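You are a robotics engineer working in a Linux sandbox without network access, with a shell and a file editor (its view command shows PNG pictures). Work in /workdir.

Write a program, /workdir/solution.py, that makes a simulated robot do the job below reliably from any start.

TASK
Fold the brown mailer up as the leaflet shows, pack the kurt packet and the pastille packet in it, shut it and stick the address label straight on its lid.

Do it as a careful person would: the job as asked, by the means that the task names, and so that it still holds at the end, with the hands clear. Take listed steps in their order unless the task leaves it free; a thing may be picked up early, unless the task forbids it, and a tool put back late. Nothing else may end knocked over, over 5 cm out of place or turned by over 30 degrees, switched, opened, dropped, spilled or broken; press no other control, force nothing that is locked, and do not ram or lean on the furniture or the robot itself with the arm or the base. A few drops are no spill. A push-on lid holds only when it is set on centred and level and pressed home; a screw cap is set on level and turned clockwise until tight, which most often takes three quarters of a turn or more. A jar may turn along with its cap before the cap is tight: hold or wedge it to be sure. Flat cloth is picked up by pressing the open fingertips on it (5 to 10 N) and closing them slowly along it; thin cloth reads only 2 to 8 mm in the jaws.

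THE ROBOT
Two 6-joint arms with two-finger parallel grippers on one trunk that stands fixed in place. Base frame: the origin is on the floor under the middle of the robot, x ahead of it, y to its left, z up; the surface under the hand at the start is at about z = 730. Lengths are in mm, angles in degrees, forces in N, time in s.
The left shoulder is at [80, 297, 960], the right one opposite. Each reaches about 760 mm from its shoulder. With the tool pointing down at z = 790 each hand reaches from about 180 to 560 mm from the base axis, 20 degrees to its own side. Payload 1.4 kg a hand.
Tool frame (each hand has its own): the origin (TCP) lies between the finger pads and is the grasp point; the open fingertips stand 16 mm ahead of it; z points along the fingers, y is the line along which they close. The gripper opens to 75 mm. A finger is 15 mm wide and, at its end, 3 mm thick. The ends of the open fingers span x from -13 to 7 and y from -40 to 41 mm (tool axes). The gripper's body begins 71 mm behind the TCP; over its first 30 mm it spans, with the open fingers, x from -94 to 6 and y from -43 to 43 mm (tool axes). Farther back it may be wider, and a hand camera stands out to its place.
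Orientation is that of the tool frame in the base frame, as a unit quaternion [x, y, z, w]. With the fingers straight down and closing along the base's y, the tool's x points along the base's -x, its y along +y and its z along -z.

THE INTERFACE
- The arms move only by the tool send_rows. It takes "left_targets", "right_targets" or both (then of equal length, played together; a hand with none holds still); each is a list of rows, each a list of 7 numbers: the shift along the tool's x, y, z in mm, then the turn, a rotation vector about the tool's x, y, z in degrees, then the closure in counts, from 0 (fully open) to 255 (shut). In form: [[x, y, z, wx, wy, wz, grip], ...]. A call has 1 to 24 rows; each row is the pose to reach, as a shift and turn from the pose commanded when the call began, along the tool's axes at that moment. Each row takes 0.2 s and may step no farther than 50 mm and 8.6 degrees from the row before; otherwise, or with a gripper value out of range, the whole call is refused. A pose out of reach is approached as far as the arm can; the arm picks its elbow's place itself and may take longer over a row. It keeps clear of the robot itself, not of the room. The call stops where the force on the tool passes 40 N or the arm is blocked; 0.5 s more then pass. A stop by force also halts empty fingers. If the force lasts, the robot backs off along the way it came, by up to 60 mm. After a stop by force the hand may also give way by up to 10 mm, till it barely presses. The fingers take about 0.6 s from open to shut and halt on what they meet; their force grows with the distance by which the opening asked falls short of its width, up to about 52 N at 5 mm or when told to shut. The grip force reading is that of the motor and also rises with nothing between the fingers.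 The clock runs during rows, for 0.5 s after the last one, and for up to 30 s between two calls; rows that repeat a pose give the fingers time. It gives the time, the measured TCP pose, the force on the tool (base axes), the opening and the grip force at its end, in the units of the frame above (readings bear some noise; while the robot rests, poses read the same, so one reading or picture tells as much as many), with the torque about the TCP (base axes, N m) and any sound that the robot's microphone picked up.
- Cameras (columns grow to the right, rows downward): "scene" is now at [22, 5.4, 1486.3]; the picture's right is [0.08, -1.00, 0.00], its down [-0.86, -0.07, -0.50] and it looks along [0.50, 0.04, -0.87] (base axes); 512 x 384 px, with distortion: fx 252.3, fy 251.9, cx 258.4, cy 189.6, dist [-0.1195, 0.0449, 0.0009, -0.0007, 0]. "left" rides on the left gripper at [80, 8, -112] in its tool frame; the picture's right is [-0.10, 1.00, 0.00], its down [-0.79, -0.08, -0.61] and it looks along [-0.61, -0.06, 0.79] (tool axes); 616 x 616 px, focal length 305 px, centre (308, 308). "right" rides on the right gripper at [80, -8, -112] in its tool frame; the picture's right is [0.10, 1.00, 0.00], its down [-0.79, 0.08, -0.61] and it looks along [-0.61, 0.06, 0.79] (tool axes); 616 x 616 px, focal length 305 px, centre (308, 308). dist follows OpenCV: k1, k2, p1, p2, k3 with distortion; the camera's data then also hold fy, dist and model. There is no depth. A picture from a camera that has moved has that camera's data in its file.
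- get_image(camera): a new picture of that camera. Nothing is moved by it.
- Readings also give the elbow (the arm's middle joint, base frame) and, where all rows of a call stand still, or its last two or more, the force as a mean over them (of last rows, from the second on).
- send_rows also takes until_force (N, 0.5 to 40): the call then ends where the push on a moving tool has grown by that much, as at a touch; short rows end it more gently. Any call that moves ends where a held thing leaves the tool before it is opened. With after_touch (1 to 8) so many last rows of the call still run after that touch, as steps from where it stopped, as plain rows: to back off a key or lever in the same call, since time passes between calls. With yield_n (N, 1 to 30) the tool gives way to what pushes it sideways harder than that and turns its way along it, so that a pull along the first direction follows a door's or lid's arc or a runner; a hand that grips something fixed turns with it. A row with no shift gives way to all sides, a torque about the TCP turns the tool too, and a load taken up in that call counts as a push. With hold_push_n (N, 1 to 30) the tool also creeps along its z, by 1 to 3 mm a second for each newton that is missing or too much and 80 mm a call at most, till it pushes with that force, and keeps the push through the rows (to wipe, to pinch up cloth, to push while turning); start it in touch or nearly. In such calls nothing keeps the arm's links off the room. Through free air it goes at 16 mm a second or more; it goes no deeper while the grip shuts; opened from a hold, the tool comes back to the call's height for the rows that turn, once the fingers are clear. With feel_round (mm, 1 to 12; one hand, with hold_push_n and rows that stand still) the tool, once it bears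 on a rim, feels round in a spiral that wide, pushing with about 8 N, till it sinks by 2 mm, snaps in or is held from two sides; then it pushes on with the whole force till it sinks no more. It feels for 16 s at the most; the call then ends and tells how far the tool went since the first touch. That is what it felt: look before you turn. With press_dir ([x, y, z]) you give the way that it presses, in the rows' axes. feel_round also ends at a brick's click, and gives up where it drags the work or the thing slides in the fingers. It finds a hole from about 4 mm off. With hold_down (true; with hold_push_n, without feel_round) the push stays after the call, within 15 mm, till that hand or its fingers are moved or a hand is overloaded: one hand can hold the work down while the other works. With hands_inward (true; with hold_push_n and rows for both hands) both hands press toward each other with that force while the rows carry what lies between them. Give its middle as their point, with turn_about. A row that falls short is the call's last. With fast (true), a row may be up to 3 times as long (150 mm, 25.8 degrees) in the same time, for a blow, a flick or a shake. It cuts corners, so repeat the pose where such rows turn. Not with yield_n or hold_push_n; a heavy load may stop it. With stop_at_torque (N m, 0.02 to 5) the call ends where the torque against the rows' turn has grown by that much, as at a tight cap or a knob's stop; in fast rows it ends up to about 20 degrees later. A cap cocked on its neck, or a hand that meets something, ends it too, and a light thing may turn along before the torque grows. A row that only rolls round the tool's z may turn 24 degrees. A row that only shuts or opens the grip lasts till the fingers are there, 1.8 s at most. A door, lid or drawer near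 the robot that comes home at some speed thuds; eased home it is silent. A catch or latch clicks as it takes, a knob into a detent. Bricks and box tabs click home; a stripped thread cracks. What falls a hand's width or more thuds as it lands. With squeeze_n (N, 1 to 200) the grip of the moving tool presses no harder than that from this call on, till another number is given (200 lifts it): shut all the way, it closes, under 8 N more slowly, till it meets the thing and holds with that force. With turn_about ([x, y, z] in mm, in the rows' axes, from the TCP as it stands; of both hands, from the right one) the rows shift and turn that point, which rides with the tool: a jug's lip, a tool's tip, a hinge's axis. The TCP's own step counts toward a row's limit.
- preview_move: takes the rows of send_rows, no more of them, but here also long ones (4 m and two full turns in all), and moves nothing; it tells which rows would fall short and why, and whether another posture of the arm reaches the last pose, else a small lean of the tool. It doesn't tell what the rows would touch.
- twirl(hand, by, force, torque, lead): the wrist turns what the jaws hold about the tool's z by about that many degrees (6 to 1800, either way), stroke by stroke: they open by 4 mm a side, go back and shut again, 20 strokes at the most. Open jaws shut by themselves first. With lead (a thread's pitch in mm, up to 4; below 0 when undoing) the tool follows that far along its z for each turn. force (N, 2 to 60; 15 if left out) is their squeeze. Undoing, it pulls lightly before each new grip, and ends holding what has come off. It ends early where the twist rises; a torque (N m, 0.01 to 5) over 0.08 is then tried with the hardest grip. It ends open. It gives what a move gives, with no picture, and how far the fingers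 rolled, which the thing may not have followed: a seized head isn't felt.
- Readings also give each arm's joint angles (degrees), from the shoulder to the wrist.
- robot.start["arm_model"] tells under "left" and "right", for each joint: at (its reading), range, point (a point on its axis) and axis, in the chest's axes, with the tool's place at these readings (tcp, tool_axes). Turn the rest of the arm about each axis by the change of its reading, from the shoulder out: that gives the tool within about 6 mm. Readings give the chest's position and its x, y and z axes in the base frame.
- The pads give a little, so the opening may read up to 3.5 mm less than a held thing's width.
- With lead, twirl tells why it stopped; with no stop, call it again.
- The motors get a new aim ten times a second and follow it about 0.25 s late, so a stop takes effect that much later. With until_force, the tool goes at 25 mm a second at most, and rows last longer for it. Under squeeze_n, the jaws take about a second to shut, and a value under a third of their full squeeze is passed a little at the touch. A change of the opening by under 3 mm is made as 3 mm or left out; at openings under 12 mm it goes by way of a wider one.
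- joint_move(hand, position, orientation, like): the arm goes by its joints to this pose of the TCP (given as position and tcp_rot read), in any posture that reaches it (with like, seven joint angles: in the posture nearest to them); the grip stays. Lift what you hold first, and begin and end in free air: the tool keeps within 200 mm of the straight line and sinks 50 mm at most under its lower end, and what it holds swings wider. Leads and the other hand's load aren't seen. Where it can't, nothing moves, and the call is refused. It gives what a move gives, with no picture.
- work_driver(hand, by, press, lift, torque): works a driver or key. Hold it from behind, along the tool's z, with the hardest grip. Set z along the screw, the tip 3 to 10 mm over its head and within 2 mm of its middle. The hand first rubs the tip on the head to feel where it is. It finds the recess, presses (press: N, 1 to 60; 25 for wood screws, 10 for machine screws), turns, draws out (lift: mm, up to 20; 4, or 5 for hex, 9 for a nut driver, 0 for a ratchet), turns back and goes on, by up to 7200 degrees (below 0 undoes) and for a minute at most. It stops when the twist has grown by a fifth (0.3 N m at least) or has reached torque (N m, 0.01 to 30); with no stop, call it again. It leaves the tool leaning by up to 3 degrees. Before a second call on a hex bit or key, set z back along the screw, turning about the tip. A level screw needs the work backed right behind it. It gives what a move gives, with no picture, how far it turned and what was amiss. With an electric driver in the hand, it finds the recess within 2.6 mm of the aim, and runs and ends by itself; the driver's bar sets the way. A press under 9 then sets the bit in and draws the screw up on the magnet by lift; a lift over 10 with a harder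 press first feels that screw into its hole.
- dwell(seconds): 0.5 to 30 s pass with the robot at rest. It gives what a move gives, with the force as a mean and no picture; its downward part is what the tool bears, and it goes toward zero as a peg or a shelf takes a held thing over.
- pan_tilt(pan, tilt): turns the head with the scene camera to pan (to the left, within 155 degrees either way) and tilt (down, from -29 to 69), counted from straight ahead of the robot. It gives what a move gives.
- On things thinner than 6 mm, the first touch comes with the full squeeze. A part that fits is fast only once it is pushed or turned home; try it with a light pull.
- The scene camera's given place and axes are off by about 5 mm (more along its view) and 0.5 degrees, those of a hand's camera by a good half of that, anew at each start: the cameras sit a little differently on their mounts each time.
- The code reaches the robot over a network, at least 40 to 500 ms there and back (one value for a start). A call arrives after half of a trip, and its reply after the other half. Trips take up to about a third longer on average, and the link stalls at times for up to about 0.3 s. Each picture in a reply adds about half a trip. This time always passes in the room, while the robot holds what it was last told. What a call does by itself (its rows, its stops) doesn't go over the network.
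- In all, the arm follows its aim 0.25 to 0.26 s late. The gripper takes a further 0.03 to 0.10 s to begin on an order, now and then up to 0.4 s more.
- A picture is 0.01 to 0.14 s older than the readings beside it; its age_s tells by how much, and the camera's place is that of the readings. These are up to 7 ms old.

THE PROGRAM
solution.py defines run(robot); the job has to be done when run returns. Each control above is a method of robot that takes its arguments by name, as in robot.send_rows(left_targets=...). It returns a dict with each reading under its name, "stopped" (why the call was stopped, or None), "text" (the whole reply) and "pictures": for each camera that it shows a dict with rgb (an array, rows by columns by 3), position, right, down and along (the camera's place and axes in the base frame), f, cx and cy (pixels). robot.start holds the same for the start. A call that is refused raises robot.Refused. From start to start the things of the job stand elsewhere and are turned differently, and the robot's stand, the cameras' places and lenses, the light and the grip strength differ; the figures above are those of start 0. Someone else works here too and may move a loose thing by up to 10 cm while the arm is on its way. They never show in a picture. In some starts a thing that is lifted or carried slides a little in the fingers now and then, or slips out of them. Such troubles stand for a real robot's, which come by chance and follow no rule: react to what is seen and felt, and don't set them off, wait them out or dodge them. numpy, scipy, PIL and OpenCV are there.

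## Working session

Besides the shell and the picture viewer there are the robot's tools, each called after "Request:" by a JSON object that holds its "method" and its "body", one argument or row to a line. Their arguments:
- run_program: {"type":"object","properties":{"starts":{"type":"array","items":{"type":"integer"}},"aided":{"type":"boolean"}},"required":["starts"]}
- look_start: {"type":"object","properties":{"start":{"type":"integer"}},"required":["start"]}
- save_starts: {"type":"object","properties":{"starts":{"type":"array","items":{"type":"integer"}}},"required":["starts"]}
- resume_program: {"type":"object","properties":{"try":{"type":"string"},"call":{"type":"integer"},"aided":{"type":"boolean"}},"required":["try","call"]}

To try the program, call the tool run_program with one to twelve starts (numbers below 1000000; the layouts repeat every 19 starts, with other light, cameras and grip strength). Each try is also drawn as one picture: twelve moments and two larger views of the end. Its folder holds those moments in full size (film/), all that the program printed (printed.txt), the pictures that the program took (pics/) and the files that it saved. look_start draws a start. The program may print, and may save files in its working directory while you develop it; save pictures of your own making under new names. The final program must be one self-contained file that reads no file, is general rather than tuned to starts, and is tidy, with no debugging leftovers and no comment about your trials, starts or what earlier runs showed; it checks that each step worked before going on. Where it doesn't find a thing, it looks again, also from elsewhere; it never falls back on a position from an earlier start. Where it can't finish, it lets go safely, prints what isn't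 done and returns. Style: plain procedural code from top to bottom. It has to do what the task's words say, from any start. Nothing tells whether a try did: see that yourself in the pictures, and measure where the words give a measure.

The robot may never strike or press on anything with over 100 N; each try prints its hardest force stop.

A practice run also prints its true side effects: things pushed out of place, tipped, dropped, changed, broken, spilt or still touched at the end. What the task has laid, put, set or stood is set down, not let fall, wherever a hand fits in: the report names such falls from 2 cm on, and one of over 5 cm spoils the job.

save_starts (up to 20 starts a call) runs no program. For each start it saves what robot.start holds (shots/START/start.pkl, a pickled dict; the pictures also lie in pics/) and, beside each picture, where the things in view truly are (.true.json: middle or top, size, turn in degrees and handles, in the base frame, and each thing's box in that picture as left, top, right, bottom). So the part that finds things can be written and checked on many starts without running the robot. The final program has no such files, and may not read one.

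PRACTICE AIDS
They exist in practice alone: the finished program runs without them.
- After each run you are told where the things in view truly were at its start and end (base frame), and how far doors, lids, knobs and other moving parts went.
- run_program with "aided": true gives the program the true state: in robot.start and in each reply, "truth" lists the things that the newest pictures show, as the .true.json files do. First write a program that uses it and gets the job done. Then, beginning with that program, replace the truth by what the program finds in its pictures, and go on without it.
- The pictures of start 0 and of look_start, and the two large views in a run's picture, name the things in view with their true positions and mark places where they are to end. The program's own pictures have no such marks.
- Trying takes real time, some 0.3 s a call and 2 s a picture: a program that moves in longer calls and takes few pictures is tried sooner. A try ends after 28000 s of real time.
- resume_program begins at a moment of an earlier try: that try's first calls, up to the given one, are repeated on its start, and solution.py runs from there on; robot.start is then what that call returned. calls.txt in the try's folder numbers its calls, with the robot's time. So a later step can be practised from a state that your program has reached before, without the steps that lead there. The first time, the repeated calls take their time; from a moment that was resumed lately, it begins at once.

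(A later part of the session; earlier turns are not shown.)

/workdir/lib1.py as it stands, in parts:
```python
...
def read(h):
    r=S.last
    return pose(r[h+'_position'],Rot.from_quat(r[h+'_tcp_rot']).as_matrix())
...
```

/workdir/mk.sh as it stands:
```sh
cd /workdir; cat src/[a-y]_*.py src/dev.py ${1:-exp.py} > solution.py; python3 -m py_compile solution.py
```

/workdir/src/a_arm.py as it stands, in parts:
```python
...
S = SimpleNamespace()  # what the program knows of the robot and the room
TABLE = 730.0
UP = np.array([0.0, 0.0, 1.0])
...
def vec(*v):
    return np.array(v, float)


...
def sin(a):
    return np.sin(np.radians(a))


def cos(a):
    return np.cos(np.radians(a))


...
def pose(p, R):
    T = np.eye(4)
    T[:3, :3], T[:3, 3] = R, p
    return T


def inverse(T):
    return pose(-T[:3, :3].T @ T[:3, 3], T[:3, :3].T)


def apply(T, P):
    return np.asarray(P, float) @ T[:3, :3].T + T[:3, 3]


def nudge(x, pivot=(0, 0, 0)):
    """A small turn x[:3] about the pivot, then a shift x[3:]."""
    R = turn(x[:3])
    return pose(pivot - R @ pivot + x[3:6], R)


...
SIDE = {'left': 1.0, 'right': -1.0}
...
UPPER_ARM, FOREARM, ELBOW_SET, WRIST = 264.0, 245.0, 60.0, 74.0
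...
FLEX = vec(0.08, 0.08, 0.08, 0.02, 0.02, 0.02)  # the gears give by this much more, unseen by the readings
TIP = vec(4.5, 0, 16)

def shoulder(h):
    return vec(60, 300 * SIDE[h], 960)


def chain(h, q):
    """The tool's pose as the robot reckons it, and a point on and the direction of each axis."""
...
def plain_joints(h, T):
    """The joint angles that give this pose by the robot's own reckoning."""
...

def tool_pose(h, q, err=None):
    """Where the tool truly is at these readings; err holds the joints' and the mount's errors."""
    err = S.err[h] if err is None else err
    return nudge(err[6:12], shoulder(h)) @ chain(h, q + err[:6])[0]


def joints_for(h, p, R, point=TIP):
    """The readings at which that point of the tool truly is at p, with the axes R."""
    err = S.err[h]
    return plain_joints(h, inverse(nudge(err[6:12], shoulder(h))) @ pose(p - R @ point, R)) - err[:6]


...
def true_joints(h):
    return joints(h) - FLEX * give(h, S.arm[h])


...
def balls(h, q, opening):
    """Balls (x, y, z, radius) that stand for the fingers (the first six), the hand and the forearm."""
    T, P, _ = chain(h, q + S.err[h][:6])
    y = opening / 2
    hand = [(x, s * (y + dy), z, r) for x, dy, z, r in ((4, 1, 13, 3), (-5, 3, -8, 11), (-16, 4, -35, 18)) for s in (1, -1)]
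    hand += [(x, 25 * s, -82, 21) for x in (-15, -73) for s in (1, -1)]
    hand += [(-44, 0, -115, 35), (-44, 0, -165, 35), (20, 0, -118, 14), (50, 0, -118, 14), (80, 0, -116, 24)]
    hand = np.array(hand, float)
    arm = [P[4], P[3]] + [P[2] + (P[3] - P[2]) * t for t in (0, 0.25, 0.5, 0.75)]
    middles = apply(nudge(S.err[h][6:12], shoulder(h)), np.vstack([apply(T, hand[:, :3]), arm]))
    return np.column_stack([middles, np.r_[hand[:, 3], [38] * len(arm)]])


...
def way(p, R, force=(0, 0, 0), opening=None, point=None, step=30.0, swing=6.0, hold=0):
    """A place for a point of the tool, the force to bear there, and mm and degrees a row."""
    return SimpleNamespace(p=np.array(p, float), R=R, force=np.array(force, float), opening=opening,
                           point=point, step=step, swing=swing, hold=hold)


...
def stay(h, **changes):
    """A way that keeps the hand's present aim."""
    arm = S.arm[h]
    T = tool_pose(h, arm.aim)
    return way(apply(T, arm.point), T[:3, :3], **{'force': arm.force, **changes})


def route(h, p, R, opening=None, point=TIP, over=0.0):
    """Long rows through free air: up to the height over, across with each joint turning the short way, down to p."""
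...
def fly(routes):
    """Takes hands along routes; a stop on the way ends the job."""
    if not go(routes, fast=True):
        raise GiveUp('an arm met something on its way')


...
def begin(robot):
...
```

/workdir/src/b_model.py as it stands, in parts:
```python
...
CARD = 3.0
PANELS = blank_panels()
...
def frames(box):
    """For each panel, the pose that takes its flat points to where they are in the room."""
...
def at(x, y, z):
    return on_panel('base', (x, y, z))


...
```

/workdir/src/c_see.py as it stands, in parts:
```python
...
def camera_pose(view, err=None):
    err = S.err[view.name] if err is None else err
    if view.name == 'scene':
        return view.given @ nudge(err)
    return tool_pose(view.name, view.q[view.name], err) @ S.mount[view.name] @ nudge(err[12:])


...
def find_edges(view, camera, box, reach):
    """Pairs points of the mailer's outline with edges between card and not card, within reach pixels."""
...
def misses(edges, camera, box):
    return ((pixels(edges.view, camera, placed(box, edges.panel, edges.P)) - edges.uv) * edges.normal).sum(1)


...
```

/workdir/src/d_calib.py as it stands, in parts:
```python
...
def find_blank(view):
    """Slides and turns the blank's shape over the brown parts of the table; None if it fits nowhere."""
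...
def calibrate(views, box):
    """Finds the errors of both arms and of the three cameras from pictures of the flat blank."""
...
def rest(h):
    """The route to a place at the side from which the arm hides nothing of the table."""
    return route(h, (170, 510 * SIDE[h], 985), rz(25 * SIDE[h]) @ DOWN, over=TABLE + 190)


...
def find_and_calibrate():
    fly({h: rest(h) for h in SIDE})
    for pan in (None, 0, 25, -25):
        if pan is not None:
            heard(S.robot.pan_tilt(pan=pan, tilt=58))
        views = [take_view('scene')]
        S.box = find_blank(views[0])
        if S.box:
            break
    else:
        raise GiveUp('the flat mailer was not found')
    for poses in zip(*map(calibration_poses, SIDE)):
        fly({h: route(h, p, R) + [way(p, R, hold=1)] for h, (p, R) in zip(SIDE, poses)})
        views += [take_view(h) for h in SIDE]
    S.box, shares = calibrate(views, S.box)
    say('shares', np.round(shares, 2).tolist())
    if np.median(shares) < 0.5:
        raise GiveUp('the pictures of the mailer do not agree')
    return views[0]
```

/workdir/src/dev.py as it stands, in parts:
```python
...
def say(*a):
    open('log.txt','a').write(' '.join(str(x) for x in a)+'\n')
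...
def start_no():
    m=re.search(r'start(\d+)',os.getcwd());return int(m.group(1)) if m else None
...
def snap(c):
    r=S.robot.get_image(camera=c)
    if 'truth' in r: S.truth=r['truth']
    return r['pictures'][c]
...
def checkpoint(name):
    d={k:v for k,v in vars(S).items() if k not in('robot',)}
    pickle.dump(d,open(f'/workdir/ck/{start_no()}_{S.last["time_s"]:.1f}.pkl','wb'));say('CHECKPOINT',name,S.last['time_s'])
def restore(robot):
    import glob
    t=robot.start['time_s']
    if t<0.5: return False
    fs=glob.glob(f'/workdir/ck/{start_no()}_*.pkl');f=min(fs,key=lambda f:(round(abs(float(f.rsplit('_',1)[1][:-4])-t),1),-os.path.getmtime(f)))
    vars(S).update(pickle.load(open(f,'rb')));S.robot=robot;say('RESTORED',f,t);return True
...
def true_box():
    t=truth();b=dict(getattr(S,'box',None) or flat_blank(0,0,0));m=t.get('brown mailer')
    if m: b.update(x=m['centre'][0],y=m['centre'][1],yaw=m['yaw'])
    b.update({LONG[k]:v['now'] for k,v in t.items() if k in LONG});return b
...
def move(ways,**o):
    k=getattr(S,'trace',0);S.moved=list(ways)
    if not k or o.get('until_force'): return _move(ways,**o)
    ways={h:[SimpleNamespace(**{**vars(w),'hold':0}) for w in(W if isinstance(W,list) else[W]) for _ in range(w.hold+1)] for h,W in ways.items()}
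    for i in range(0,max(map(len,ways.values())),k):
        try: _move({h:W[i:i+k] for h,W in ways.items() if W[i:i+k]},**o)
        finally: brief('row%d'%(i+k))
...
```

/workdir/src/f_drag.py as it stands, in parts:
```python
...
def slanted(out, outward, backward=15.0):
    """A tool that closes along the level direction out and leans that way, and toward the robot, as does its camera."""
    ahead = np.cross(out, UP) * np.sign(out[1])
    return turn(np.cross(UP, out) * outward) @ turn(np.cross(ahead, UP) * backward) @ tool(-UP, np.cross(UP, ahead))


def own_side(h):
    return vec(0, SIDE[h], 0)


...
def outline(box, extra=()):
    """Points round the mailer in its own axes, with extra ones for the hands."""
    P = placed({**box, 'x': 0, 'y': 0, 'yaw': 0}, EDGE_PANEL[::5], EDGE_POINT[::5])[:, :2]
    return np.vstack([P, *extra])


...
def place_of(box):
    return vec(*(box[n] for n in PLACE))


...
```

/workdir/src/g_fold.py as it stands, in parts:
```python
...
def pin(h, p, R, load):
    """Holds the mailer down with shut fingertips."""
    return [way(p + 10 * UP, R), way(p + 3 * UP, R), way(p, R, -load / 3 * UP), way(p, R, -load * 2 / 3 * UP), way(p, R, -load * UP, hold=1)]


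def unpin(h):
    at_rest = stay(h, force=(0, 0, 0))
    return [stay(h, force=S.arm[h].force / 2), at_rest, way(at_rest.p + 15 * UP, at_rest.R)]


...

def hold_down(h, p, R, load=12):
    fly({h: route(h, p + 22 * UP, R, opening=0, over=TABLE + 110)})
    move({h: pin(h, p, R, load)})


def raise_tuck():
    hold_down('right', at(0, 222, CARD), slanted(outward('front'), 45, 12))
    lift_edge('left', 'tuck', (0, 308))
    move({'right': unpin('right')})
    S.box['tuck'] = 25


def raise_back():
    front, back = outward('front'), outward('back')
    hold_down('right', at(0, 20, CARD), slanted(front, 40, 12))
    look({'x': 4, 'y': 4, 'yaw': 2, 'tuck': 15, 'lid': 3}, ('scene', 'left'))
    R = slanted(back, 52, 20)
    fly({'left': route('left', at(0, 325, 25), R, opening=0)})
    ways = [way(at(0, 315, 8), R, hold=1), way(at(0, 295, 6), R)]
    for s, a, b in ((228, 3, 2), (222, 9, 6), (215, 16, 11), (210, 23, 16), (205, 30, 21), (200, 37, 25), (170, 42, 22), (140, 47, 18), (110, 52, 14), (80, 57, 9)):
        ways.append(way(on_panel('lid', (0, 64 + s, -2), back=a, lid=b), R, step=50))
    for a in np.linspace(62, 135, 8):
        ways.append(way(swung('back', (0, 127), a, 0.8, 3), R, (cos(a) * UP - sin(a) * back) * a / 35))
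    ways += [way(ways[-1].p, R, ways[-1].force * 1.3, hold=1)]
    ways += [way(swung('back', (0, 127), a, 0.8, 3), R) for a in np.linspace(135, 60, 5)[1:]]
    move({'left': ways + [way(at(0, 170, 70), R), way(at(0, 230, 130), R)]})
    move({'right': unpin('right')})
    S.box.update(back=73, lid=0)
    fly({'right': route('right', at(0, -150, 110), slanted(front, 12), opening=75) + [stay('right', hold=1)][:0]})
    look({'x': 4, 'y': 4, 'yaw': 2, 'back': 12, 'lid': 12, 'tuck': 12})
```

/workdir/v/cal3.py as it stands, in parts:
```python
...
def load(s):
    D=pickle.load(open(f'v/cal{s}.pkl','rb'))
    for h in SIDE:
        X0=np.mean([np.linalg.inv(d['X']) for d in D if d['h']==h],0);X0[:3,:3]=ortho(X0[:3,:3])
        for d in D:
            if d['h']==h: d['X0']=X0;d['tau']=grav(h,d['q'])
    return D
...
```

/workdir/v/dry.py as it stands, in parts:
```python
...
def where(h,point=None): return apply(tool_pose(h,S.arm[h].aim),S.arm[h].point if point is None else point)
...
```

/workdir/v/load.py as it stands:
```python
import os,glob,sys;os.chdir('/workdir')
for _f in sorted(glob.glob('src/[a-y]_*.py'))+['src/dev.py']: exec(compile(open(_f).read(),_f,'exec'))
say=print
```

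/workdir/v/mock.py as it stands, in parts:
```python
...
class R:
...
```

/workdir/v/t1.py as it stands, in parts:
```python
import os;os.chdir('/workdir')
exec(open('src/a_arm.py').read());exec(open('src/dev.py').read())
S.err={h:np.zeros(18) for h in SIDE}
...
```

Request:
{"method": "resume_program", "body": {
  "try": "runs/022_start29",
  "call": 71,
  "aided": true
}}

```text
start 29: the program ran to its end; ended at 115 s after 6 calls; force stops 0; side effects: kp box lid is still touched; picture: runs/026_start29/film.png
truly, at the start (base frame, mm): brown mailer middle [356.0, 103.0, 731.0], turned -91.0 degrees; kurt packet middle [402.0, 444.0, 740.0], turned -34.0 degrees; brown mailer inside top [360.0, 103.0, 733.0], turned -91.0 degrees; pastille packet middle [514.0, 293.0, 739.0], turned 78.0 degrees; address label middle [439.0, -247.0, 805.0], turned -73.0 degrees; brown mailer left inner wall middle [360.0, 302.0, 731.0], turned to 0.0 degrees (shut 90.0, open 0.0); brown mailer right front ear middle [259.0, -19.0, 731.0], turned to -0.0 degrees (shut 90.0, open 0.0); brown mailer left wall top middle [359.0, 268.0, 731.0], turned to 0.0 degrees (shut 90.0, open 0.0); brown mailer left outer wall middle [359.0, 233.0, 731.0], turned to 0.0 degrees (shut 90.0, open 0.0); brown mailer right outer wall middle [353.0, -27.0, 731.0], turned to 0.0 degrees (shut 90.0, open 0.0); brown mailer front wall middle [260.0, 105.0, 731.0], turned to 0.0 degrees (shut 90.0, open 0.0); brown mailer right wall top middle [352.0, -62.0, 731.0], turned to 0.0 degrees (shut 90.0, open 0.0); brown mailer left front ear middle [264.0, 228.0, 731.0], turned to -0.0 degrees (shut 90.0, open 0.0); brown mailer right inner wall middle [351.0, -96.0, 731.0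], turned to 0.0 degrees (shut 90.0, open 0.0); brown mailer left back ear middle [453.0, 224.0, 731.0], turned to 0.0 degrees (shut 90.0, open 0.0); brown mailer right back ear middle [447.0, -23.0, 731.0], turned to 0.0 degrees (shut 90.0, open 0.0)
truly, at the end (base frame, mm): brown mailer middle [389.0, 48.0, 732.0], turned -8.0 degrees; kurt packet middle [409.0, 480.0, 740.0], turned -32.0 degrees; brown mailer inside top [390.0, 52.0, 733.0], turned -8.0 degrees; pastille packet middle [523.0, 433.0, 739.0], turned 87.0 degrees; address label middle [439.0, -247.0, 805.0], turned -73.0 degrees; brown mailer lid middle [416.0, 235.0, 731.0], turned to 0.0 degrees (shut 90.0, open 0.0); brown mailer tuck flap middle [429.0, 325.0, 732.0], turned to 0.1 degrees (shut 90.0, open 0.0); brown mailer right lid wing middle [526.0, 221.0, 732.0], turned to 0.6 degrees (shut 90.0, open 0.0); brown mailer back wall middle [403.0, 143.0, 732.0], turned to -0.0 degrees (shut 90.0, open 0.0); brown mailer left lid wing middle [307.0, 253.0, 732.0], turned to 0.4 degrees (shut 90.0, open 0.0); brown mailer right back ear middle [525.0, 123.0, 732.0], turned to 0.3 degrees (shut 90.0, open 0.0); brown mailer left back ear middle [280.0, 159.0, 732.0], turned to 0.4 degrees (shut 90.0, open 0.0); brown mailer right outer wall middle [518.0, 29.0, 732.0], turned to 0.0 degrees (shut 90.0, open 0.0); brown mailer left outer wall middle [260.0, 67.0, 732.0], turned to 0.0 degrees (shut 90.0, open 0.0); brown mailer right wall top middle [552.0, 24.0, 732.0], turned to 0.2 degrees (shut 90.0, open 0.0); brown mailer left wall top middle [226.0, 72.0, 732.0], turned to -0.0 degrees (shut 90.0, open 0.0)
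truly, parts that move: brown mailer left inner wall turns from 90 (shut) to 0 (open) degrees: 0 at the start, 0 to 0 on the way, 0 at the end; brown mailer right front ear turns from 90 (shut) to 0 (open) degrees: -0 at the start, -0 to 0.2 on the way, 0.2 at the end; brown mailer left wall top turns from 90 (shut) to 0 (open) degrees: 0 at the start, 0 to 0 on the way, -0 at the end; brown mailer left outer wall turns from 90 (shut) to 0 (open) degrees: 0 at the start, 0 to 0 on the way, 0 at the end; brown mailer right outer wall turns from 90 (shut) to 0 (open) degrees: 0 at the start, 0 to 0 on the way, 0 at the end; brown mailer front wall turns from 90 (shut) to 0 (open) degrees: 0 at the start, 0 to 0.1 on the way, 0.1 at the end; brown mailer right wall top turns from 90 (shut) to 0 (open) degrees: 0 at the start, 0 to 0.2 on the way, 0.2 at the end; brown mailer left front ear turns from 90 (shut) to 0 (open) degrees: -0 at the start, -0 to 0.3 on the way, 0.3 at the end
```

```bash
cd /workdir; for d in $(ls -d runs/026_*); do echo == $d; cut -c1-230 $d/log.txt | head -60; done
```

```text
== runs/026_start29
RESTORED /workdir/ck/29_107.0.pkl 107.9
  LOOK 8 t107 share 0.89 x 394±0.2(389) y 48±0.2(48) yaw -8±0.1(-8)
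    row3 t113.4 r aim[  0 222   3] off[1 2 9] w0 box [389, 48, 731] -8.0 {}
  TEXT 115.2 ['stopped in row 3 (right hand): the arm was blocked; the commanded pose is now the measured one']
    row6 t115.2 r aim[  0 223  10] off[0 0 0] w0 box [389, 48, 732] -8.0 {}
GAVE UP an arm met something
```

```bash
cd /workdir && cat v/t5.py | head -30; python3 - <<'E'
s=open('src/a_arm.py').read()
s=s.replace('''def tool_pose(h, q, err=None):''','''def droop(q):
    """Degrees by which the arm's own weight bends its gears."""
    elbow = UPPER_ARM * sin(q[1])
    wrist = FOREARM * sin(q[1] + q[2]) - ELBOW_SET * cos(q[1] + q[2])
    beyond = 2.1 * wrist + 145 * sin(q[1] + q[2] + q[3])
    return DROOP * vec(0, 3.3 * elbow + beyond, beyond, 0, 0, 0)


def tool_pose(h, q, err=None):''')
s=s.replace("@ chain(h, q + err[:6])[0]","@ chain(h, q + droop(q) + err[:6])[0]")
s=s.replace("""    return plain_joints(h, inverse(nudge(err[6:12], shoulder(h))) @ pose(p - R @ point, R)) - err[:6]
""","""    q = plain_joints(h, inverse(nudge(err[6:12], shoulder(h))) @ pose(p - R @ point, R)) - err[:6]
    return q - droop(q - droop(q))
""")
s=s.replace("T, P, _ = chain(h, q + S.err[h][:6])","T, P, _ = chain(h, q + droop(q) + S.err[h][:6])")
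s=s.replace("TIP = vec(","DROOP = 0.00056  # degrees for each kg mm\nTIP = vec(")
open('src/a_arm.py','w').write(s)
E
```

```text
exec(open('/workdir/v/load.py').read())
L=pickle.load(open('v/layouts.pkl','rb'));ims=[]
for d in sorted(glob.glob('runs/021_*')):
    views,S.err,S.box,S.mount=pickle.load(open(d+'/views.pkl','rb'));s=int(d[-2:])%19;v=views[0];t0=time.time()
    S.things={n:find_thing(v,n) for n in LOOKS};t1=time.time();o=[]
    for n,f in S.things.items():
        t=L[s][n.replace('label','address label')];o.append('| %s %.0f s%.2f'%(f.top[:2]-t['centre'][:2],wrap(f.yaw-t['yaw']),f.score) if f else 'NONE')
        if not f: S.things[n]=SimpleNamespace(top=np.array(t['centre']),yaw=t['yaw'])
        for w in views[1:3]:
            g=find_thing(w,n,near=t['centre'])
            if g: o.append('  (%s %.0f s%.2f)'%(g.top[:2]-t['centre'][:2],wrap(g.yaw-t['yaw']),g.score))
    survey(v);print(d[-2:],'%.1f'%(t1-t0),'front',S.front,*o)
    pickle.dump({k:getattr(S,k) for k in('things','clear','bare','front','box','err','mount')},open(f'v/survey{d[-2:]}.pkl','wb'))
    im=np.dstack([np.nan_to_num(from_above(v,v.rgb[...,k].astype(float),TABLE,MAP_X,MAP_Y)) for k in range(3)]).astype(np.uint8)
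    im[(S.bare>0)&(S.bare<6)]=(0,255,0);im[(S.clear>0)&(S.clear<6)]=(255,0,0);ims.append(cv2.resize(im[::-1,::-1],None,fx=1.4,fy=1.4))
sheet(ims,'v/a.png',3)
```

```bash
cd /workdir && cat > v/t8.py <<'E'
exec(open('/workdir/v/load.py').read())
L=pickle.load(open('v/layouts.pkl','rb'))
for d in sorted(glob.glob('runs/021_*'))[int(sys.argv[1])::2]:
    o=[]
    for DROOP in (0,0.00056,0.0011):
        views,S.err,box,S.mount=pickle.load(open(d+'/views.pkl','rb'));s=int(d[-2:])%19
        for v in views:
            if v.name in SIDE: v.q[v.name]=plain_joints(v.name,v.given@inverse(S.mount[v.name]))
        S.err={'left': np.zeros(18), 'right': np.zeros(18), 'scene': np.zeros(6)}
        b,sh=calibrate(views,find_blank(views[0]))
        r=np.concatenate([misses(find_edges(v,camera_pose(v),b,4),camera_pose(v),b) for v in views[1:]])
        t=L[s]['brown mailer'];o.append('%.2f med%.2f d%s'%(np.sqrt(np.mean(np.minimum(r*r,9))),np.median(abs(r)),vec(b['x'],b['y'])-t['centre'][:2]))
    print(d[-2:],' | '.join(o))
E
(python3 v/t8.py 0 & python3 v/t8.py 1; wait)
```

```text
21 1.22 med0.63 d[-3.6 -0.2] | 1.21 med0.65 d[-5.1  0.6] | 1.23 med0.66 d[-6.6  0.3]
24 1.19 med0.59 d[-4.1  5.9] | 1.18 med0.62 d[-5.3  5.8] | 1.19 med0.62 d[-6.5  5.6]
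27 1.10 med0.55 d[ 0.1 -3.4] | 1.09 med0.56 d[-0.9 -2.5] | 1.11 med0.57 d[-2.2 -2.5]
29 1.12 med0.56 d[0.7 1.1] | 1.14 med0.58 d[-0.6  0.4] | 1.20 med0.62 d[-2. -0.]
22 1.29 med0.70 d[-4.  -2.7] | 1.23 med0.72 d[-5.5 -2.3] | 1.29 med0.73 d[-6.6 -1.6]
26 1.18 med0.64 d[-6.5 -0.1] | 1.15 med0.64 d[-8.1 -0.1] | 1.13 med0.64 d[-9.5  0. ]
28 1.17 med0.66 d[-0.9  1.5] | 1.21 med0.70 d[-2.5  1.8] | 1.22 med0.65 d[-4.4  2.7]
37 1.19 med0.60 d[ 4.  -8.8] | 1.19 med0.62 d[ 2.7 -8.9] | 1.20 med0.64 d[ 1.3 -8.8]
```

```bash
cd /workdir && sed -i 's/^    S.box, shares = calibrate(views, S.box)$/    S.box, shares = calibrate(views, S.box);S.views=views/' src/d_calib.py && sed -i "s/if k not in('robot',)}/if k not in('robot','views')}/" src/dev.py && cat > exp.py <<'E'
def work():
    find_and_calibrate()
    touches=[]
    for xl,yl,xr,yr,out in ((330,170,330,-170,0),(500,140,480,-90,0),(400,60,400,-200,45),(420,-110,400,-330,45),(400,330,420,130,45),(330,170,330,-170,0)):
        P={'left':vec(xl,yl,TABLE),'right':vec(xr,yr,TABLE)};R={h:slanted(own_side(h),out,12) for h in SIDE}
        if yr==130: P['left']=vec(420,330,TABLE)
        fly({h:route(h,P[h]+25*UP,R[h],opening=0,over=TABLE+70) for h in SIDE})
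        move({h:[way(P[h]+12*UP,R[h]),way(P[h]+5*UP,R[h]),way(P[h],R[h],-4*UP,hold=2)] for h in SIDE})
        for h in SIDE:
            w=where(h);loc=apply(inverse(frames(S.box)['base']),w)
            on=any(cv2.pointPolygonTest(p.outline.astype(np.float32),tuple(loc[:2]),False)>0 for p in PANELS.values())
            touches.append((h,true_joints(h),on));say('touch',h,P[h],out,'on',on,'z',round(w[2]-TABLE-3*on,1),'off',w-P[h])
        move({h:unpin(h) for h in SIDE})
    pickle.dump((S.views,S.mount,touches),open('touch.pkl','wb'))
    fly({'right':rest('right')})
    for i,(back,out,opening,load) in enumerate(((15,0,0,6),(0,0,0,6),(-12,0,0,6),(0,0,75,6),(15,0,75,6),(0,0,10,6),(15,0,0,2.5),(5,30,0,6))):
        snap('scene');S.box=true_box();p=at(0,60,CARD);d=vec(0,(-1)**i,0);R=slanted(own_side('left'),out,back)
        fly({'left':route('left',p+22*UP,R,opening=opening,over=TABLE+50)+[way(p+12*UP,R,hold=2)]})
        move({'left':pin('left',p,R,load)});a=where('left');b0=place_of(true_box())
        move({'left':[way(p+80*t*d,R,load*(0.4*d-UP)) for t in (.1,.3,.5,.7,.9,1,1)]});b=where('left')
        say('drag',back,out,opening,load,'tip',b-a,'z',round(a[2]-TABLE,1),'off',b-stay('left').p,'box',place_of(true_box())-b0,'under tip',apply(frames(true_box())['base'],(0,60,CARD))-p)
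        move({'left':unpin('left')})
def run(robot):
    begin(robot);restore(robot)
    try: work()
    except GiveUp as e: say('GAVE UP',e)
E
sh mk.sh; python3 v/mock.py 35 2>&1 | tail -12
```

```text
beyond reach left [477.2  14.  780. ] [31.8 80.7 13.5 83.4 90.7 31.7]
beyond reach left [477.2   6.  780. ] [32.3 81.  13.5 84.4 90.  32.3]
beyond reach left [477.2   6.  755. ] [32.3 83.7 13.5 81.8 90.  32.3]
beyond reach left [477.2   6.  745. ] [32.3 84.8 13.5 80.7 90.  32.3]
beyond reach left [477.2   6.  745. ] [32.3 84.8 13.5 80.7 90.  32.3]
beyond reach left [477.2   6.  745. ] [32.3 84.8 13.5 80.7 90.  32.3]
beyond reach left [477.2   6.  743. ] [32.3 85.  13.5 80.5 90.  32.3]
beyond reach left [477.2   6.  736. ] [32.3 85.7 13.5 79.7 90.  32.3]
mock ok: 130 s, 59 calls, 23 pictures
```

```bash
cd /workdir && sed -i 's/d=vec(0,(-1)\*\*i,0)/d=vec(0,(-1)**i,0);p[:2]=p[:2]/' exp.py && sh mk.sh && python3 v/mock.py 61 2>&1 | tail -12
```

```text
mock ok: 120 s, 59 calls, 23 pictures
```

Request:
{"method": "run_program", "body": {
  "starts": [61],
  "aided": true
}}

```text
start 61: the program ran to its end; ended at 138 s after 82 calls; force stops 0; side effects: none; picture: runs/027_start61/film.png
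truly, at the start (base frame, mm): brown mailer middle [339.0, 92.0, 731.0], turned -81.0 degrees; kurt packet middle [417.0, 338.0, 740.0], turned -174.0 degrees; brown mailer inside top [343.0, 93.0, 733.0], turned -81.0 degrees; pastille packet middle [569.0, 345.0, 739.0], turned -27.0 degrees; address label middle [384.0, -403.0, 805.0], turned -77.0 degrees; brown mailer right front ear middle [265.0, -44.0, 731.0], turned to -0.0 degrees (shut 90.0, open 0.0); brown mailer right outer wall middle [359.0, -36.0, 731.0], turned to 0.0 degrees (shut 90.0, open 0.0); brown mailer front wall middle [245.0, 78.0, 731.0], turned to 0.0 degrees (shut 90.0, open 0.0); brown mailer right wall top middle [365.0, -70.0, 731.0], turned to 0.0 degrees (shut 90.0, open 0.0); brown mailer right inner wall middle [370.0, -104.0, 731.0], turned to 0.0 degrees (shut 90.0, open 0.0); brown mailer right back ear middle [451.0, -15.0, 731.0], turned to 0.0 degrees (shut 90.0, open 0.0); brown mailer back wall middle [433.0, 107.0, 731.0], turned to -0.0 degrees (shut 90.0, open 0.0); brown mailer left front ear middle [227.0, 200.0, 731.0], turned to -0.0 degrees (shut 90.0, open 0.0); brown mailer left outer wall middle [319.0, 221.0, 731.0], turned to 0.0 degrees (shut 90.0, open 0.0); brown mailer left wall top middle [313.0, 255.0, 731.0], turned to 0.0 degrees (shut 90.0, open 0.0); brown mailer right lid wing middle [545.0, 13.0, 731.0], turned to 0.0 degrees (shut 90.0, open 0.0)
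truly, at the end (base frame, mm): brown mailer middle [351.0, 49.0, 731.0], turned -82.0 degrees; kurt packet middle [417.0, 351.0, 740.0], turned -172.0 degrees; brown mailer inside top [355.0, 49.0, 733.0], turned -82.0 degrees; pastille packet middle [572.0, 350.0, 739.0], turned -28.0 degrees; address label middle [384.0, -403.0, 805.0], turned -77.0 degrees; brown mailer back wall middle [446.0, 63.0, 732.0], turned to 0.0 degrees (shut 90.0, open 0.0); brown mailer left back ear middle [426.0, 185.0, 732.0], turned to 0.6 degrees (shut 90.0, open 0.0); brown mailer lid middle [538.0, 76.0, 732.0], turned to -0.0 degrees (shut 90.0, open 0.0); brown mailer right back ear middle [462.0, -60.0, 732.0], turned to 0.4 degrees (shut 90.0, open 0.0); brown mailer left outer wall middle [332.0, 177.0, 732.0], turned to 0.0 degrees (shut 90.0, open 0.0); brown mailer right outer wall middle [370.0, -80.0, 732.0], turned to 0.0 degrees (shut 90.0, open 0.0); brown mailer front wall middle [257.0, 35.0, 732.0], turned to 0.1 degrees (shut 90.0, open 0.0); brown mailer left lid wing middle [523.0, 186.0, 732.0], turned to 0.3 degrees (shut 90.0, open 0.0); brown mailer left wall top middle [327.0, 212.0, 732.0], turned to -0.0 degrees (shut 90.0, open 0.0); brown mailer right lid wing middle [556.0, -33.0, 732.0], turned to 0.3 degrees (shut 90.0, open 0.0); brown mailer right wall top middle [375.0, -114.0, 732.0], turned to -0.0 degrees (shut 90.0, open 0.0)
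truly, parts that move: brown mailer right front ear turns from 90 (shut) to 0 (open) degrees: -0 at the start, -0 to 0.2 on the way, 0.2 at the end; brown mailer right outer wall turns from 90 (shut) to 0 (open) degrees: 0 at the start, 0 to 0.1 on the way, 0 at the end; brown mailer front wall turns from 90 (shut) to 0 (open) degrees: 0 at the start, 0 to 0.1 on the way, 0.1 at the end; brown mailer right wall top turns from 90 (shut) to 0 (open) degrees: 0 at the start, 0 to 0 on the way, -0 at the end; brown mailer right inner wall turns from 90 (shut) to 0 (open) degrees: 0 at the start, 0 to 0 on the way, 0 at the end; brown mailer right back ear turns from 90 (shut) to 0 (open) degrees: 0 at the start, 0 to 0.4 on the way, 0.4 at the end; brown mailer back wall turns from 90 (shut) to 0 (open) degrees: -0 at the start, -0 to -0 on the way, 0 at the end; brown mailer left front ear turns from 90 (shut) to 0 (open) degrees: -0 at the start, -0 to -0 on the way, 0 at the end
```

```bash
cd /workdir; for d in $(ls -d runs/027_*); do echo == $d; cut -c1-230 $d/log.txt | head -60; done
```

```text
== runs/027_start61
shares [1.0, 1.0, 0.98, 1.0, 0.91, 0.94, 0.97, 0.99, 0.97, 1.0, 0.89, 1.0, 0.86, 0.96, 0.91]
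touch left [330. 170. 730.] 0 on True z 0.4 off [-3.6  2.4  3.4]
touch right [ 330. -170.  730.] 0 on False z 1.3 off [-5.7 -1.5  1.3]
touch left [500. 140. 730.] 0 on True z 1.2 off [-1.6 -0.7  4.2]
touch right [480. -90. 730.] 0 on False z 1.1 off [-2.4 -1.1  1.1]
touch left [400.  60. 730.] 45 on True z 3.6 off [-1.  -2.9  6.6]
touch right [ 400. -200.  730.] 45 on False z 3.2 off [-6.2 -0.4  3.2]
touch left [ 420. -110.  730.] 45 on True z 6.2 off [ 2.5 -6.6  9.2]
touch right [ 400. -330.  730.] 45 on False z 70.6 off [12.6 11.1 70.6]
touch left [420. 330. 730.] 45 on False z 21.3 off [ 0.6 -4.7 21.3]
touch right [420. 130. 730.] 45 on True z 4.0 off [-0.8  3.9  7. ]
touch left [330. 170. 730.] 0 on True z 0.4 off [-4.3  1.9  3.4]
touch right [ 330. -170.  730.] 0 on False z 1.6 off [-3.5 -1.3  1.6]
drag 15 0 0 6 tip [ 1. 71. -1.] z 5.1 off [ 1.2 -8.1  1.1] box [ 1. 40. -1.] under tip [ 1.2 39.   0. ]
drag 0 0 0 6 tip [  2.4 -75.2   1.2] z 3.9 off [1.8 3.3 2.1] box [  0. -49.   0.] under tip [  0. -49.   0.]
drag -12 0 0 6 tip [ 3.  69.8 -0.3] z 6.9 off [  7.3 -10.6   3.6] box [ 0. 50.  1.] under tip [-0.2 51.   0. ]
drag 0 0 75 6 tip [  7.2 -80.1   0.9] z 4.6 off [ 6.6 -0.8  2.4] box [  1. -42.  -1.] under tip [  1.2 -43.    0. ]
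drag 15 0 75 6 tip [-0.7 77.2 -1.1] z 5.6 off [-0.4 -2.3  1.5] box [ 1. 44.  0.] under tip [ 1. 44.  0.]
drag 0 0 10 6 tip [  3.3 -76.7   0.9] z 4.5 off [3.5 1.7 2.4] box [  0. -45.   0.] under tip [  0. -45.   0.]
drag 15 0 0 2.5 tip [ 2.9 73.9 -0.1] z 4.7 off [ 2.6 -6.1  1.6] box [ 2. 36.  0.] under tip [ 2. 36.  0.]
drag 5 30 0 6 tip [  7.3 -77.9   1.3] z 4.9 off [6.3 3.2 3.2] box [  7. -74.   0.] under tip [  7. -74.   0.]
```

```bash
cd /workdir && python3 - <<'E'
s=open('src/g_fold.py').read()
s=s.replace('''    """Holds the mailer down with shut fingertips."""
''','''    """Holds the mailer down with shut fingertips."""
    p = touching(p, R)
''')
s=s.replace("def hold_down(h, p, R, load=12):","def hold_down(h, p, R, load=10):")
s=s.replace(" + [stay('right', hold=1)][:0]","")
open('src/g_fold.py','w').write(s)
s=open('src/f_drag.py').read()
s=s.replace('''def own_side(h):''','''def touching(p, R):
    """Where the middle of the shut fingertips is when their lowest corner rests at the height of p."""
    return p - UP * min(R[2] @ (x, y, 17) for x in (-9, 7) for y in (-3, 3)) + UP * (R[2] @ TIP)


def own_side(h):''')
open('src/f_drag.py','w').write(s)
E
cat > exp.py <<'E'
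def work():
    find_and_calibrate()
    if start_no()%19==11:
        checkpoint('cal')
        S.trace=3
        raise_tuck();checkpoint('tuck')
        raise_back()
        checkpoint('back');return
    fly({'right':rest('right')})
    for i,(back,out,load) in enumerate(((5,30,6),(15,15,6),(35,0,6),(15,42,5))):
        snap('scene');S.box=true_box();p=at(0,60,CARD);R=slanted(own_side('left'),out,back)
        fly({'left':route('left',p+22*UP,R,opening=0,over=TABLE+50)})
        move({'left':pin('left',p,R,load)});p=touching(p,R)
        for d in(vec(0,-1,0),vec(1,0,0),vec(0,1,0),vec(-1,0,0)):
            a=where('left');b0=place_of(true_box())
            move({'left':[way(p+60*t*d,R,load*(0.4*d-UP)) for t in (.15,.4,.65,.9,1,1)]});b=where('left');p=p+60*d
            say('drag',back,out,load,'tip',b-a,'off',b-stay('left').p,'box',place_of(true_box())-b0)
        move({'left':unpin('left')})
def run(robot):
    begin(robot);restore(robot)
    try: work()
    except GiveUp as e: say('GAVE UP',e)
E
sh mk.sh; python3 v/mock.py 80 2>&1 | tail -12;python3 v/mock.py 68 2>&1 | tail -12
```

```text
mock ok: 76 s, 37 calls, 19 pictures
mock ok: 64 s, 36 calls, 20 pictures
```

Request:
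{"method": "run_program", "body": {
  "starts": [80,68],
  "aided": true
}}

```text
start 80: the program ran to its end; ended at 80 s after 56 calls; force stops 0; side effects: none; picture: runs/028_start80/film.png
truly, at the start (base frame, mm): brown mailer middle [339.0, 93.0, 731.0], turned -81.0 degrees; kurt packet middle [417.0, 338.0, 740.0], turned -174.0 degrees; brown mailer inside top [343.0, 93.0, 733.0], turned -81.0 degrees; pastille packet middle [569.0, 345.0, 739.0], turned -27.0 degrees; address label middle [384.0, -403.0, 805.0], turned -77.0 degrees; brown mailer right front ear middle [265.0, -44.0, 731.0], turned to -0.0 degrees (shut 90.0, open 0.0); brown mailer left wall top middle [313.0, 255.0, 731.0], turned to 0.0 degrees (shut 90.0, open 0.0); brown mailer left inner wall middle [308.0, 289.0, 731.0], turned to 0.0 degrees (shut 90.0, open 0.0); brown mailer left outer wall middle [319.0, 221.0, 731.0], turned to 0.0 degrees (shut 90.0, open 0.0); brown mailer right outer wall middle [359.0, -36.0, 731.0], turned to 0.0 degrees (shut 90.0, open 0.0); brown mailer left front ear middle [227.0, 200.0, 731.0], turned to -0.0 degrees (shut 90.0, open 0.0); brown mailer front wall middle [245.0, 78.0, 731.0], turned to 0.0 degrees (shut 90.0, open 0.0); brown mailer right wall top middle [365.0, -70.0, 731.0], turned to 0.0 degrees (shut 90.0, open 0.0); brown mailer left back ear middle [413.0, 229.0, 731.0], turned to 0.0 degrees (shut 90.0, open 0.0); brown mailer right inner wall middle [370.0, -104.0, 731.0], turned to 0.0 degrees (shut 90.0, open 0.0); brown mailer right back ear middle [451.0, -15.0, 731.0], turned to 0.0 degrees (shut 90.0, open 0.0)
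truly, at the end (base frame, mm): brown mailer middle [371.0, 28.0, 731.0], turned -82.0 degrees; kurt packet middle [417.0, 354.0, 740.0], turned -179.0 degrees; brown mailer inside top [375.0, 29.0, 733.0], turned -82.0 degrees; pastille packet middle [569.0, 345.0, 739.0], turned -27.0 degrees; address label middle [384.0, -403.0, 805.0], turned -77.0 degrees; brown mailer back wall middle [466.0, 42.0, 732.0], turned to 0.0 degrees (shut 90.0, open 0.0); brown mailer left back ear middle [447.0, 164.0, 732.0], turned to 0.1 degrees (shut 90.0, open 0.0); brown mailer left outer wall middle [353.0, 157.0, 732.0], turned to 0.0 degrees (shut 90.0, open 0.0); brown mailer lid middle [559.0, 55.0, 732.0], turned to 0.0 degrees (shut 90.0, open 0.0); brown mailer right back ear middle [482.0, -81.0, 732.0], turned to 0.0 degrees (shut 90.0, open 0.0); brown mailer front wall middle [277.0, 15.0, 732.0], turned to 0.1 degrees (shut 90.0, open 0.0); brown mailer left wall top middle [348.0, 192.0, 732.0], turned to 0.1 degrees (shut 90.0, open 0.0); brown mailer right outer wall middle [390.0, -100.0, 732.0], turned to 0.0 degrees (shut 90.0, open 0.0); brown mailer left lid wing middle [545.0, 165.0, 732.0], turned to 0.0 degrees (shut 90.0, open 0.0); brown mailer left front ear middle [261.0, 138.0, 732.0], turned to 0.2 degrees (shut 90.0, open 0.0); brown mailer right lid wing middle [576.0, -54.0, 732.0], turned to 0.2 degrees (shut 90.0, open 0.0)
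truly, parts that move: brown mailer right front ear turns from 90 (shut) to 0 (open) degrees: -0 at the start, -0 to 0.2 on the way, 0.2 at the end; brown mailer left wall top turns from 90 (shut) to 0 (open) degrees: 0 at the start, 0 to 0.2 on the way, 0.1 at the end; brown mailer left inner wall turns from 90 (shut) to 0 (open) degrees: 0 at the start, 0 to 0.2 on the way, 0.2 at the end; brown mailer left outer wall turns from 90 (shut) to 0 (open) degrees: 0 at the start, 0 to 0.2 on the way, 0 at the end; brown mailer right outer wall turns from 90 (shut) to 0 (open) degrees: 0 at the start, 0 to 0.1 on the way, 0 at the end; brown mailer left front ear turns from 90 (shut) to 0 (open) degrees: -0 at the start, -0 to 0.2 on the way, 0.2 at the end; brown mailer front wall turns from 90 (shut) to 0 (open) degrees: 0 at the start, 0 to 0.1 on the way, 0.1 at the end; brown mailer right wall top turns from 90 (shut) to 0 (open) degrees: 0 at the start, 0 to 0 on the way, 0 at the end

start 68: the program ran to its end; ended at 27 s after 24 calls; force stops 0; side effects: none; picture: runs/028_start68/film.png
truly, at the start (base frame, mm): brown mailer middle [418.0, -147.0, 731.0], turned -11.0 degrees; kurt packet middle [328.0, 293.0, 740.0], turned -153.0 degrees; brown mailer inside top [419.0, -143.0, 733.0], turned -11.0 degrees; pastille packet middle [469.0, 277.0, 739.0], turned 4.0 degrees; address label middle [314.0, -393.0, 805.0], turned -55.0 degrees; brown mailer left outer wall middle [291.0, -122.0, 731.0], turned to 0.0 degrees (shut 90.0, open 0.0); brown mailer left wall top middle [256.0, -116.0, 731.0], turned to 0.0 degrees (shut 90.0, open 0.0); brown mailer left front ear middle [279.0, -216.0, 731.0], turned to -0.0 degrees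 (shut 90.0, open 0.0); brown mailer left inner wall middle [223.0, -110.0, 731.0], turned to 0.0 degrees (shut 90.0, open 0.0); brown mailer left back ear middle [314.0, -31.0, 731.0], turned to 0.0 degrees (shut 90.0, open 0.0); brown mailer left lid wing middle [345.0, 61.0, 731.0], turned to 0.0 degrees (shut 90.0, open 0.0); brown mailer front wall middle [401.0, -240.0, 731.0], turned to 0.0 degrees (shut 90.0, open 0.0); brown mailer back wall middle [436.0, -53.0, 731.0], turned to -0.0 degrees (shut 90.0, open 0.0); label feeder middle [341.0, -375.0, 767.0], turned -55.0 degrees; brown mailer lid middle [454.0, 40.0, 731.0], turned to -0.0 degrees (shut 90.0, open 0.0); brown mailer right outer wall middle [546.0, -171.0, 731.0], turned to 0.0 degrees (shut 90.0, open 0.0)
truly, at the end (base frame, mm): brown mailer middle [418.0, -147.0, 731.0], turned -11.0 degrees; kurt packet middle [328.0, 293.0, 740.0], turned -153.0 degrees; brown mailer inside top [419.0, -143.0, 733.0], turned -11.0 degrees; pastille packet middle [469.0, 277.0, 739.0], turned 4.0 degrees; brown mailer lid middle [454.0, 40.0, 731.0], turned to -0.0 degrees (shut 90.0, open 0.0); brown mailer tuck flap middle [470.0, 128.0, 731.0], turned to -0.0 degrees (shut 90.0, open 0.0); brown mailer back wall middle [436.0, -53.0, 731.0], turned to -0.0 degrees (shut 90.0, open 0.0); brown mailer left lid wing middle [345.0, 61.0, 731.0], turned to 0.0 degrees (shut 90.0, open 0.0); brown mailer right lid wing middle [562.0, 20.0, 731.0], turned to 0.0 degrees (shut 90.0, open 0.0); brown mailer left back ear middle [314.0, -31.0, 731.0], turned to 0.0 degrees (shut 90.0, open 0.0); brown mailer right back ear middle [557.0, -77.0, 731.0], turned to 0.0 degrees (shut 90.0, open 0.0); brown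 mailer left outer wall middle [291.0, -122.0, 731.0], turned to 0.0 degrees (shut 90.0, open 0.0); brown mailer right outer wall middle [546.0, -171.0, 731.0], turned to 0.0 degrees (shut 90.0, open 0.0); brown mailer left wall top middle [256.0, -116.0, 731.0], turned to 0.0 degrees (shut 90.0, open 0.0); brown mailer right wall top middle [580.0, -177.0, 731.0], turned to 0.0 degrees (shut 90.0, open 0.0); brown mailer left inner wall middle [223.0, -110.0, 731.0], turned to 0.0 degrees (shut 90.0, open 0.0)
truly, parts that move: brown mailer left outer wall turns from 90 (shut) to 0 (open) degrees: 0 at the start, 0 to 0 on the way, 0 at the end; brown mailer left wall top turns from 90 (shut) to 0 (open) degrees: 0 at the start, 0 to 0 on the way, 0 at the end; brown mailer left front ear turns from 90 (shut) to 0 (open) degrees: -0 at the start, -0 to -0 on the way, -0 at the end; brown mailer left inner wall turns from 90 (shut) to 0 (open) degrees: 0 at the start, 0 to 0 on the way, 0 at the end; brown mailer left back ear turns from 90 (shut) to 0 (open) degrees: 0 at the start, 0 to 0 on the way, 0 at the end; brown mailer left lid wing turns from 90 (shut) to 0 (open) degrees: 0 at the start, 0 to 0 on the way, 0 at the end; brown mailer front wall turns from 90 (shut) to 0 (open) degrees: 0 at the start, 0 to 0 on the way, 0 at the end; brown mailer back wall turns from 90 (shut) to 0 (open) degrees: -0 at the start, -0 to -0 on the way, -0 at the end
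```

```bash
cd /workdir; for d in $(ls -d runs/028_*); do echo == $d; cut -c1-200 $d/log.txt | head -60; done
```

```text
== runs/028_start68
shares [1.0, 0.99, 1.0, 0.99, 0.72, 1.0, 0.95, 0.93, 0.99, 0.89, 0.87, 0.76, 0.99, 0.84, 0.83]
CHECKPOINT cal 21.0
  TEXT 27.4 ['right hand out of reach, approached as far as the arm can: row 10 (row 10: the arm would meet the other arm; short by 10.0 mm and 3.0 degrees)']
GAVE UP short
== runs/028_start80
shares [1.0, 0.91, 0.95, 0.93, 0.94, 0.91, 0.99, 0.98, 0.99, 0.99, 0.92, 0.98, 0.74, 0.97, 0.92]
drag 5 30 6 tip [  7.8 -59.4   1.5] off [6.2 2.7 1.4] box [  6. -57.   0.]
drag 5 30 6 tip [46.9 -3.2 -0.9] off [-6.9 -0.5  0.4] box [39. -6.  0.]
drag 5 30 6 tip [ 1.  56.3  0. ] off [-5.9 -4.1  0.5] box [-3. 37. -1.]
drag 5 30 6 tip [-50.1   7.9  -0.1] off [4.  3.7 0.4] box [-38.   1.   3.]
drag 15 15 6 tip [  3.7 -54.3   1.4] off [0.9 7.5 2.2] box [  4. -40.   0.]
drag 15 15 6 tip [52.2 -6.2 -0.4] off [-6.9  1.3  1.8] box [41. -9.  0.]
drag 15 15 6 tip [ 3.9 52.3 -0.8] off [-3.  -6.4  1. ] box [ 0. 31. -1.]
drag 15 15 6 tip [-51.9   8.6   0.3] off [5.1 2.2 1.3] box [-39.   6.   2.]
drag 35 0 6 tip [  4.5 -47.3   0.7] off [ 1.3 13.9  2. ] box [  7. -36.   0.]
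drag 35 0 6 tip [ 54.9 -12.7   0.2] off [-3.8  1.2  2.2] box [ 43. -12.   1.]
drag 35 0 6 tip [ 0.7 49.9  0.3] off [-3.1 -8.8  2.4] box [ 0. 20. -2.]
drag 35 0 6 tip [-53.7   6.2  -0. ] off [ 3.2 -2.6  2.4] box [-32.   6.   2.]
drag 15 42 5 tip [  5.4 -60.7   1.6] off [5.1 0.8 3.3] box [  6. -58.   0.]
drag 15 42 5 tip [51.7 -2.1 -1.6] off [-3.2 -1.3  1.7] box [44. -6. -1.]
drag 15 42 5 tip [ 1.4 58.9 -0.2] off [-1.9 -2.4  1.5] box [ 0. 53. -4.]
drag 15 42 5 tip [-53.6   5.9   0.5] off [4.6 3.5 2. ] box [-46.   7.   0.]
```

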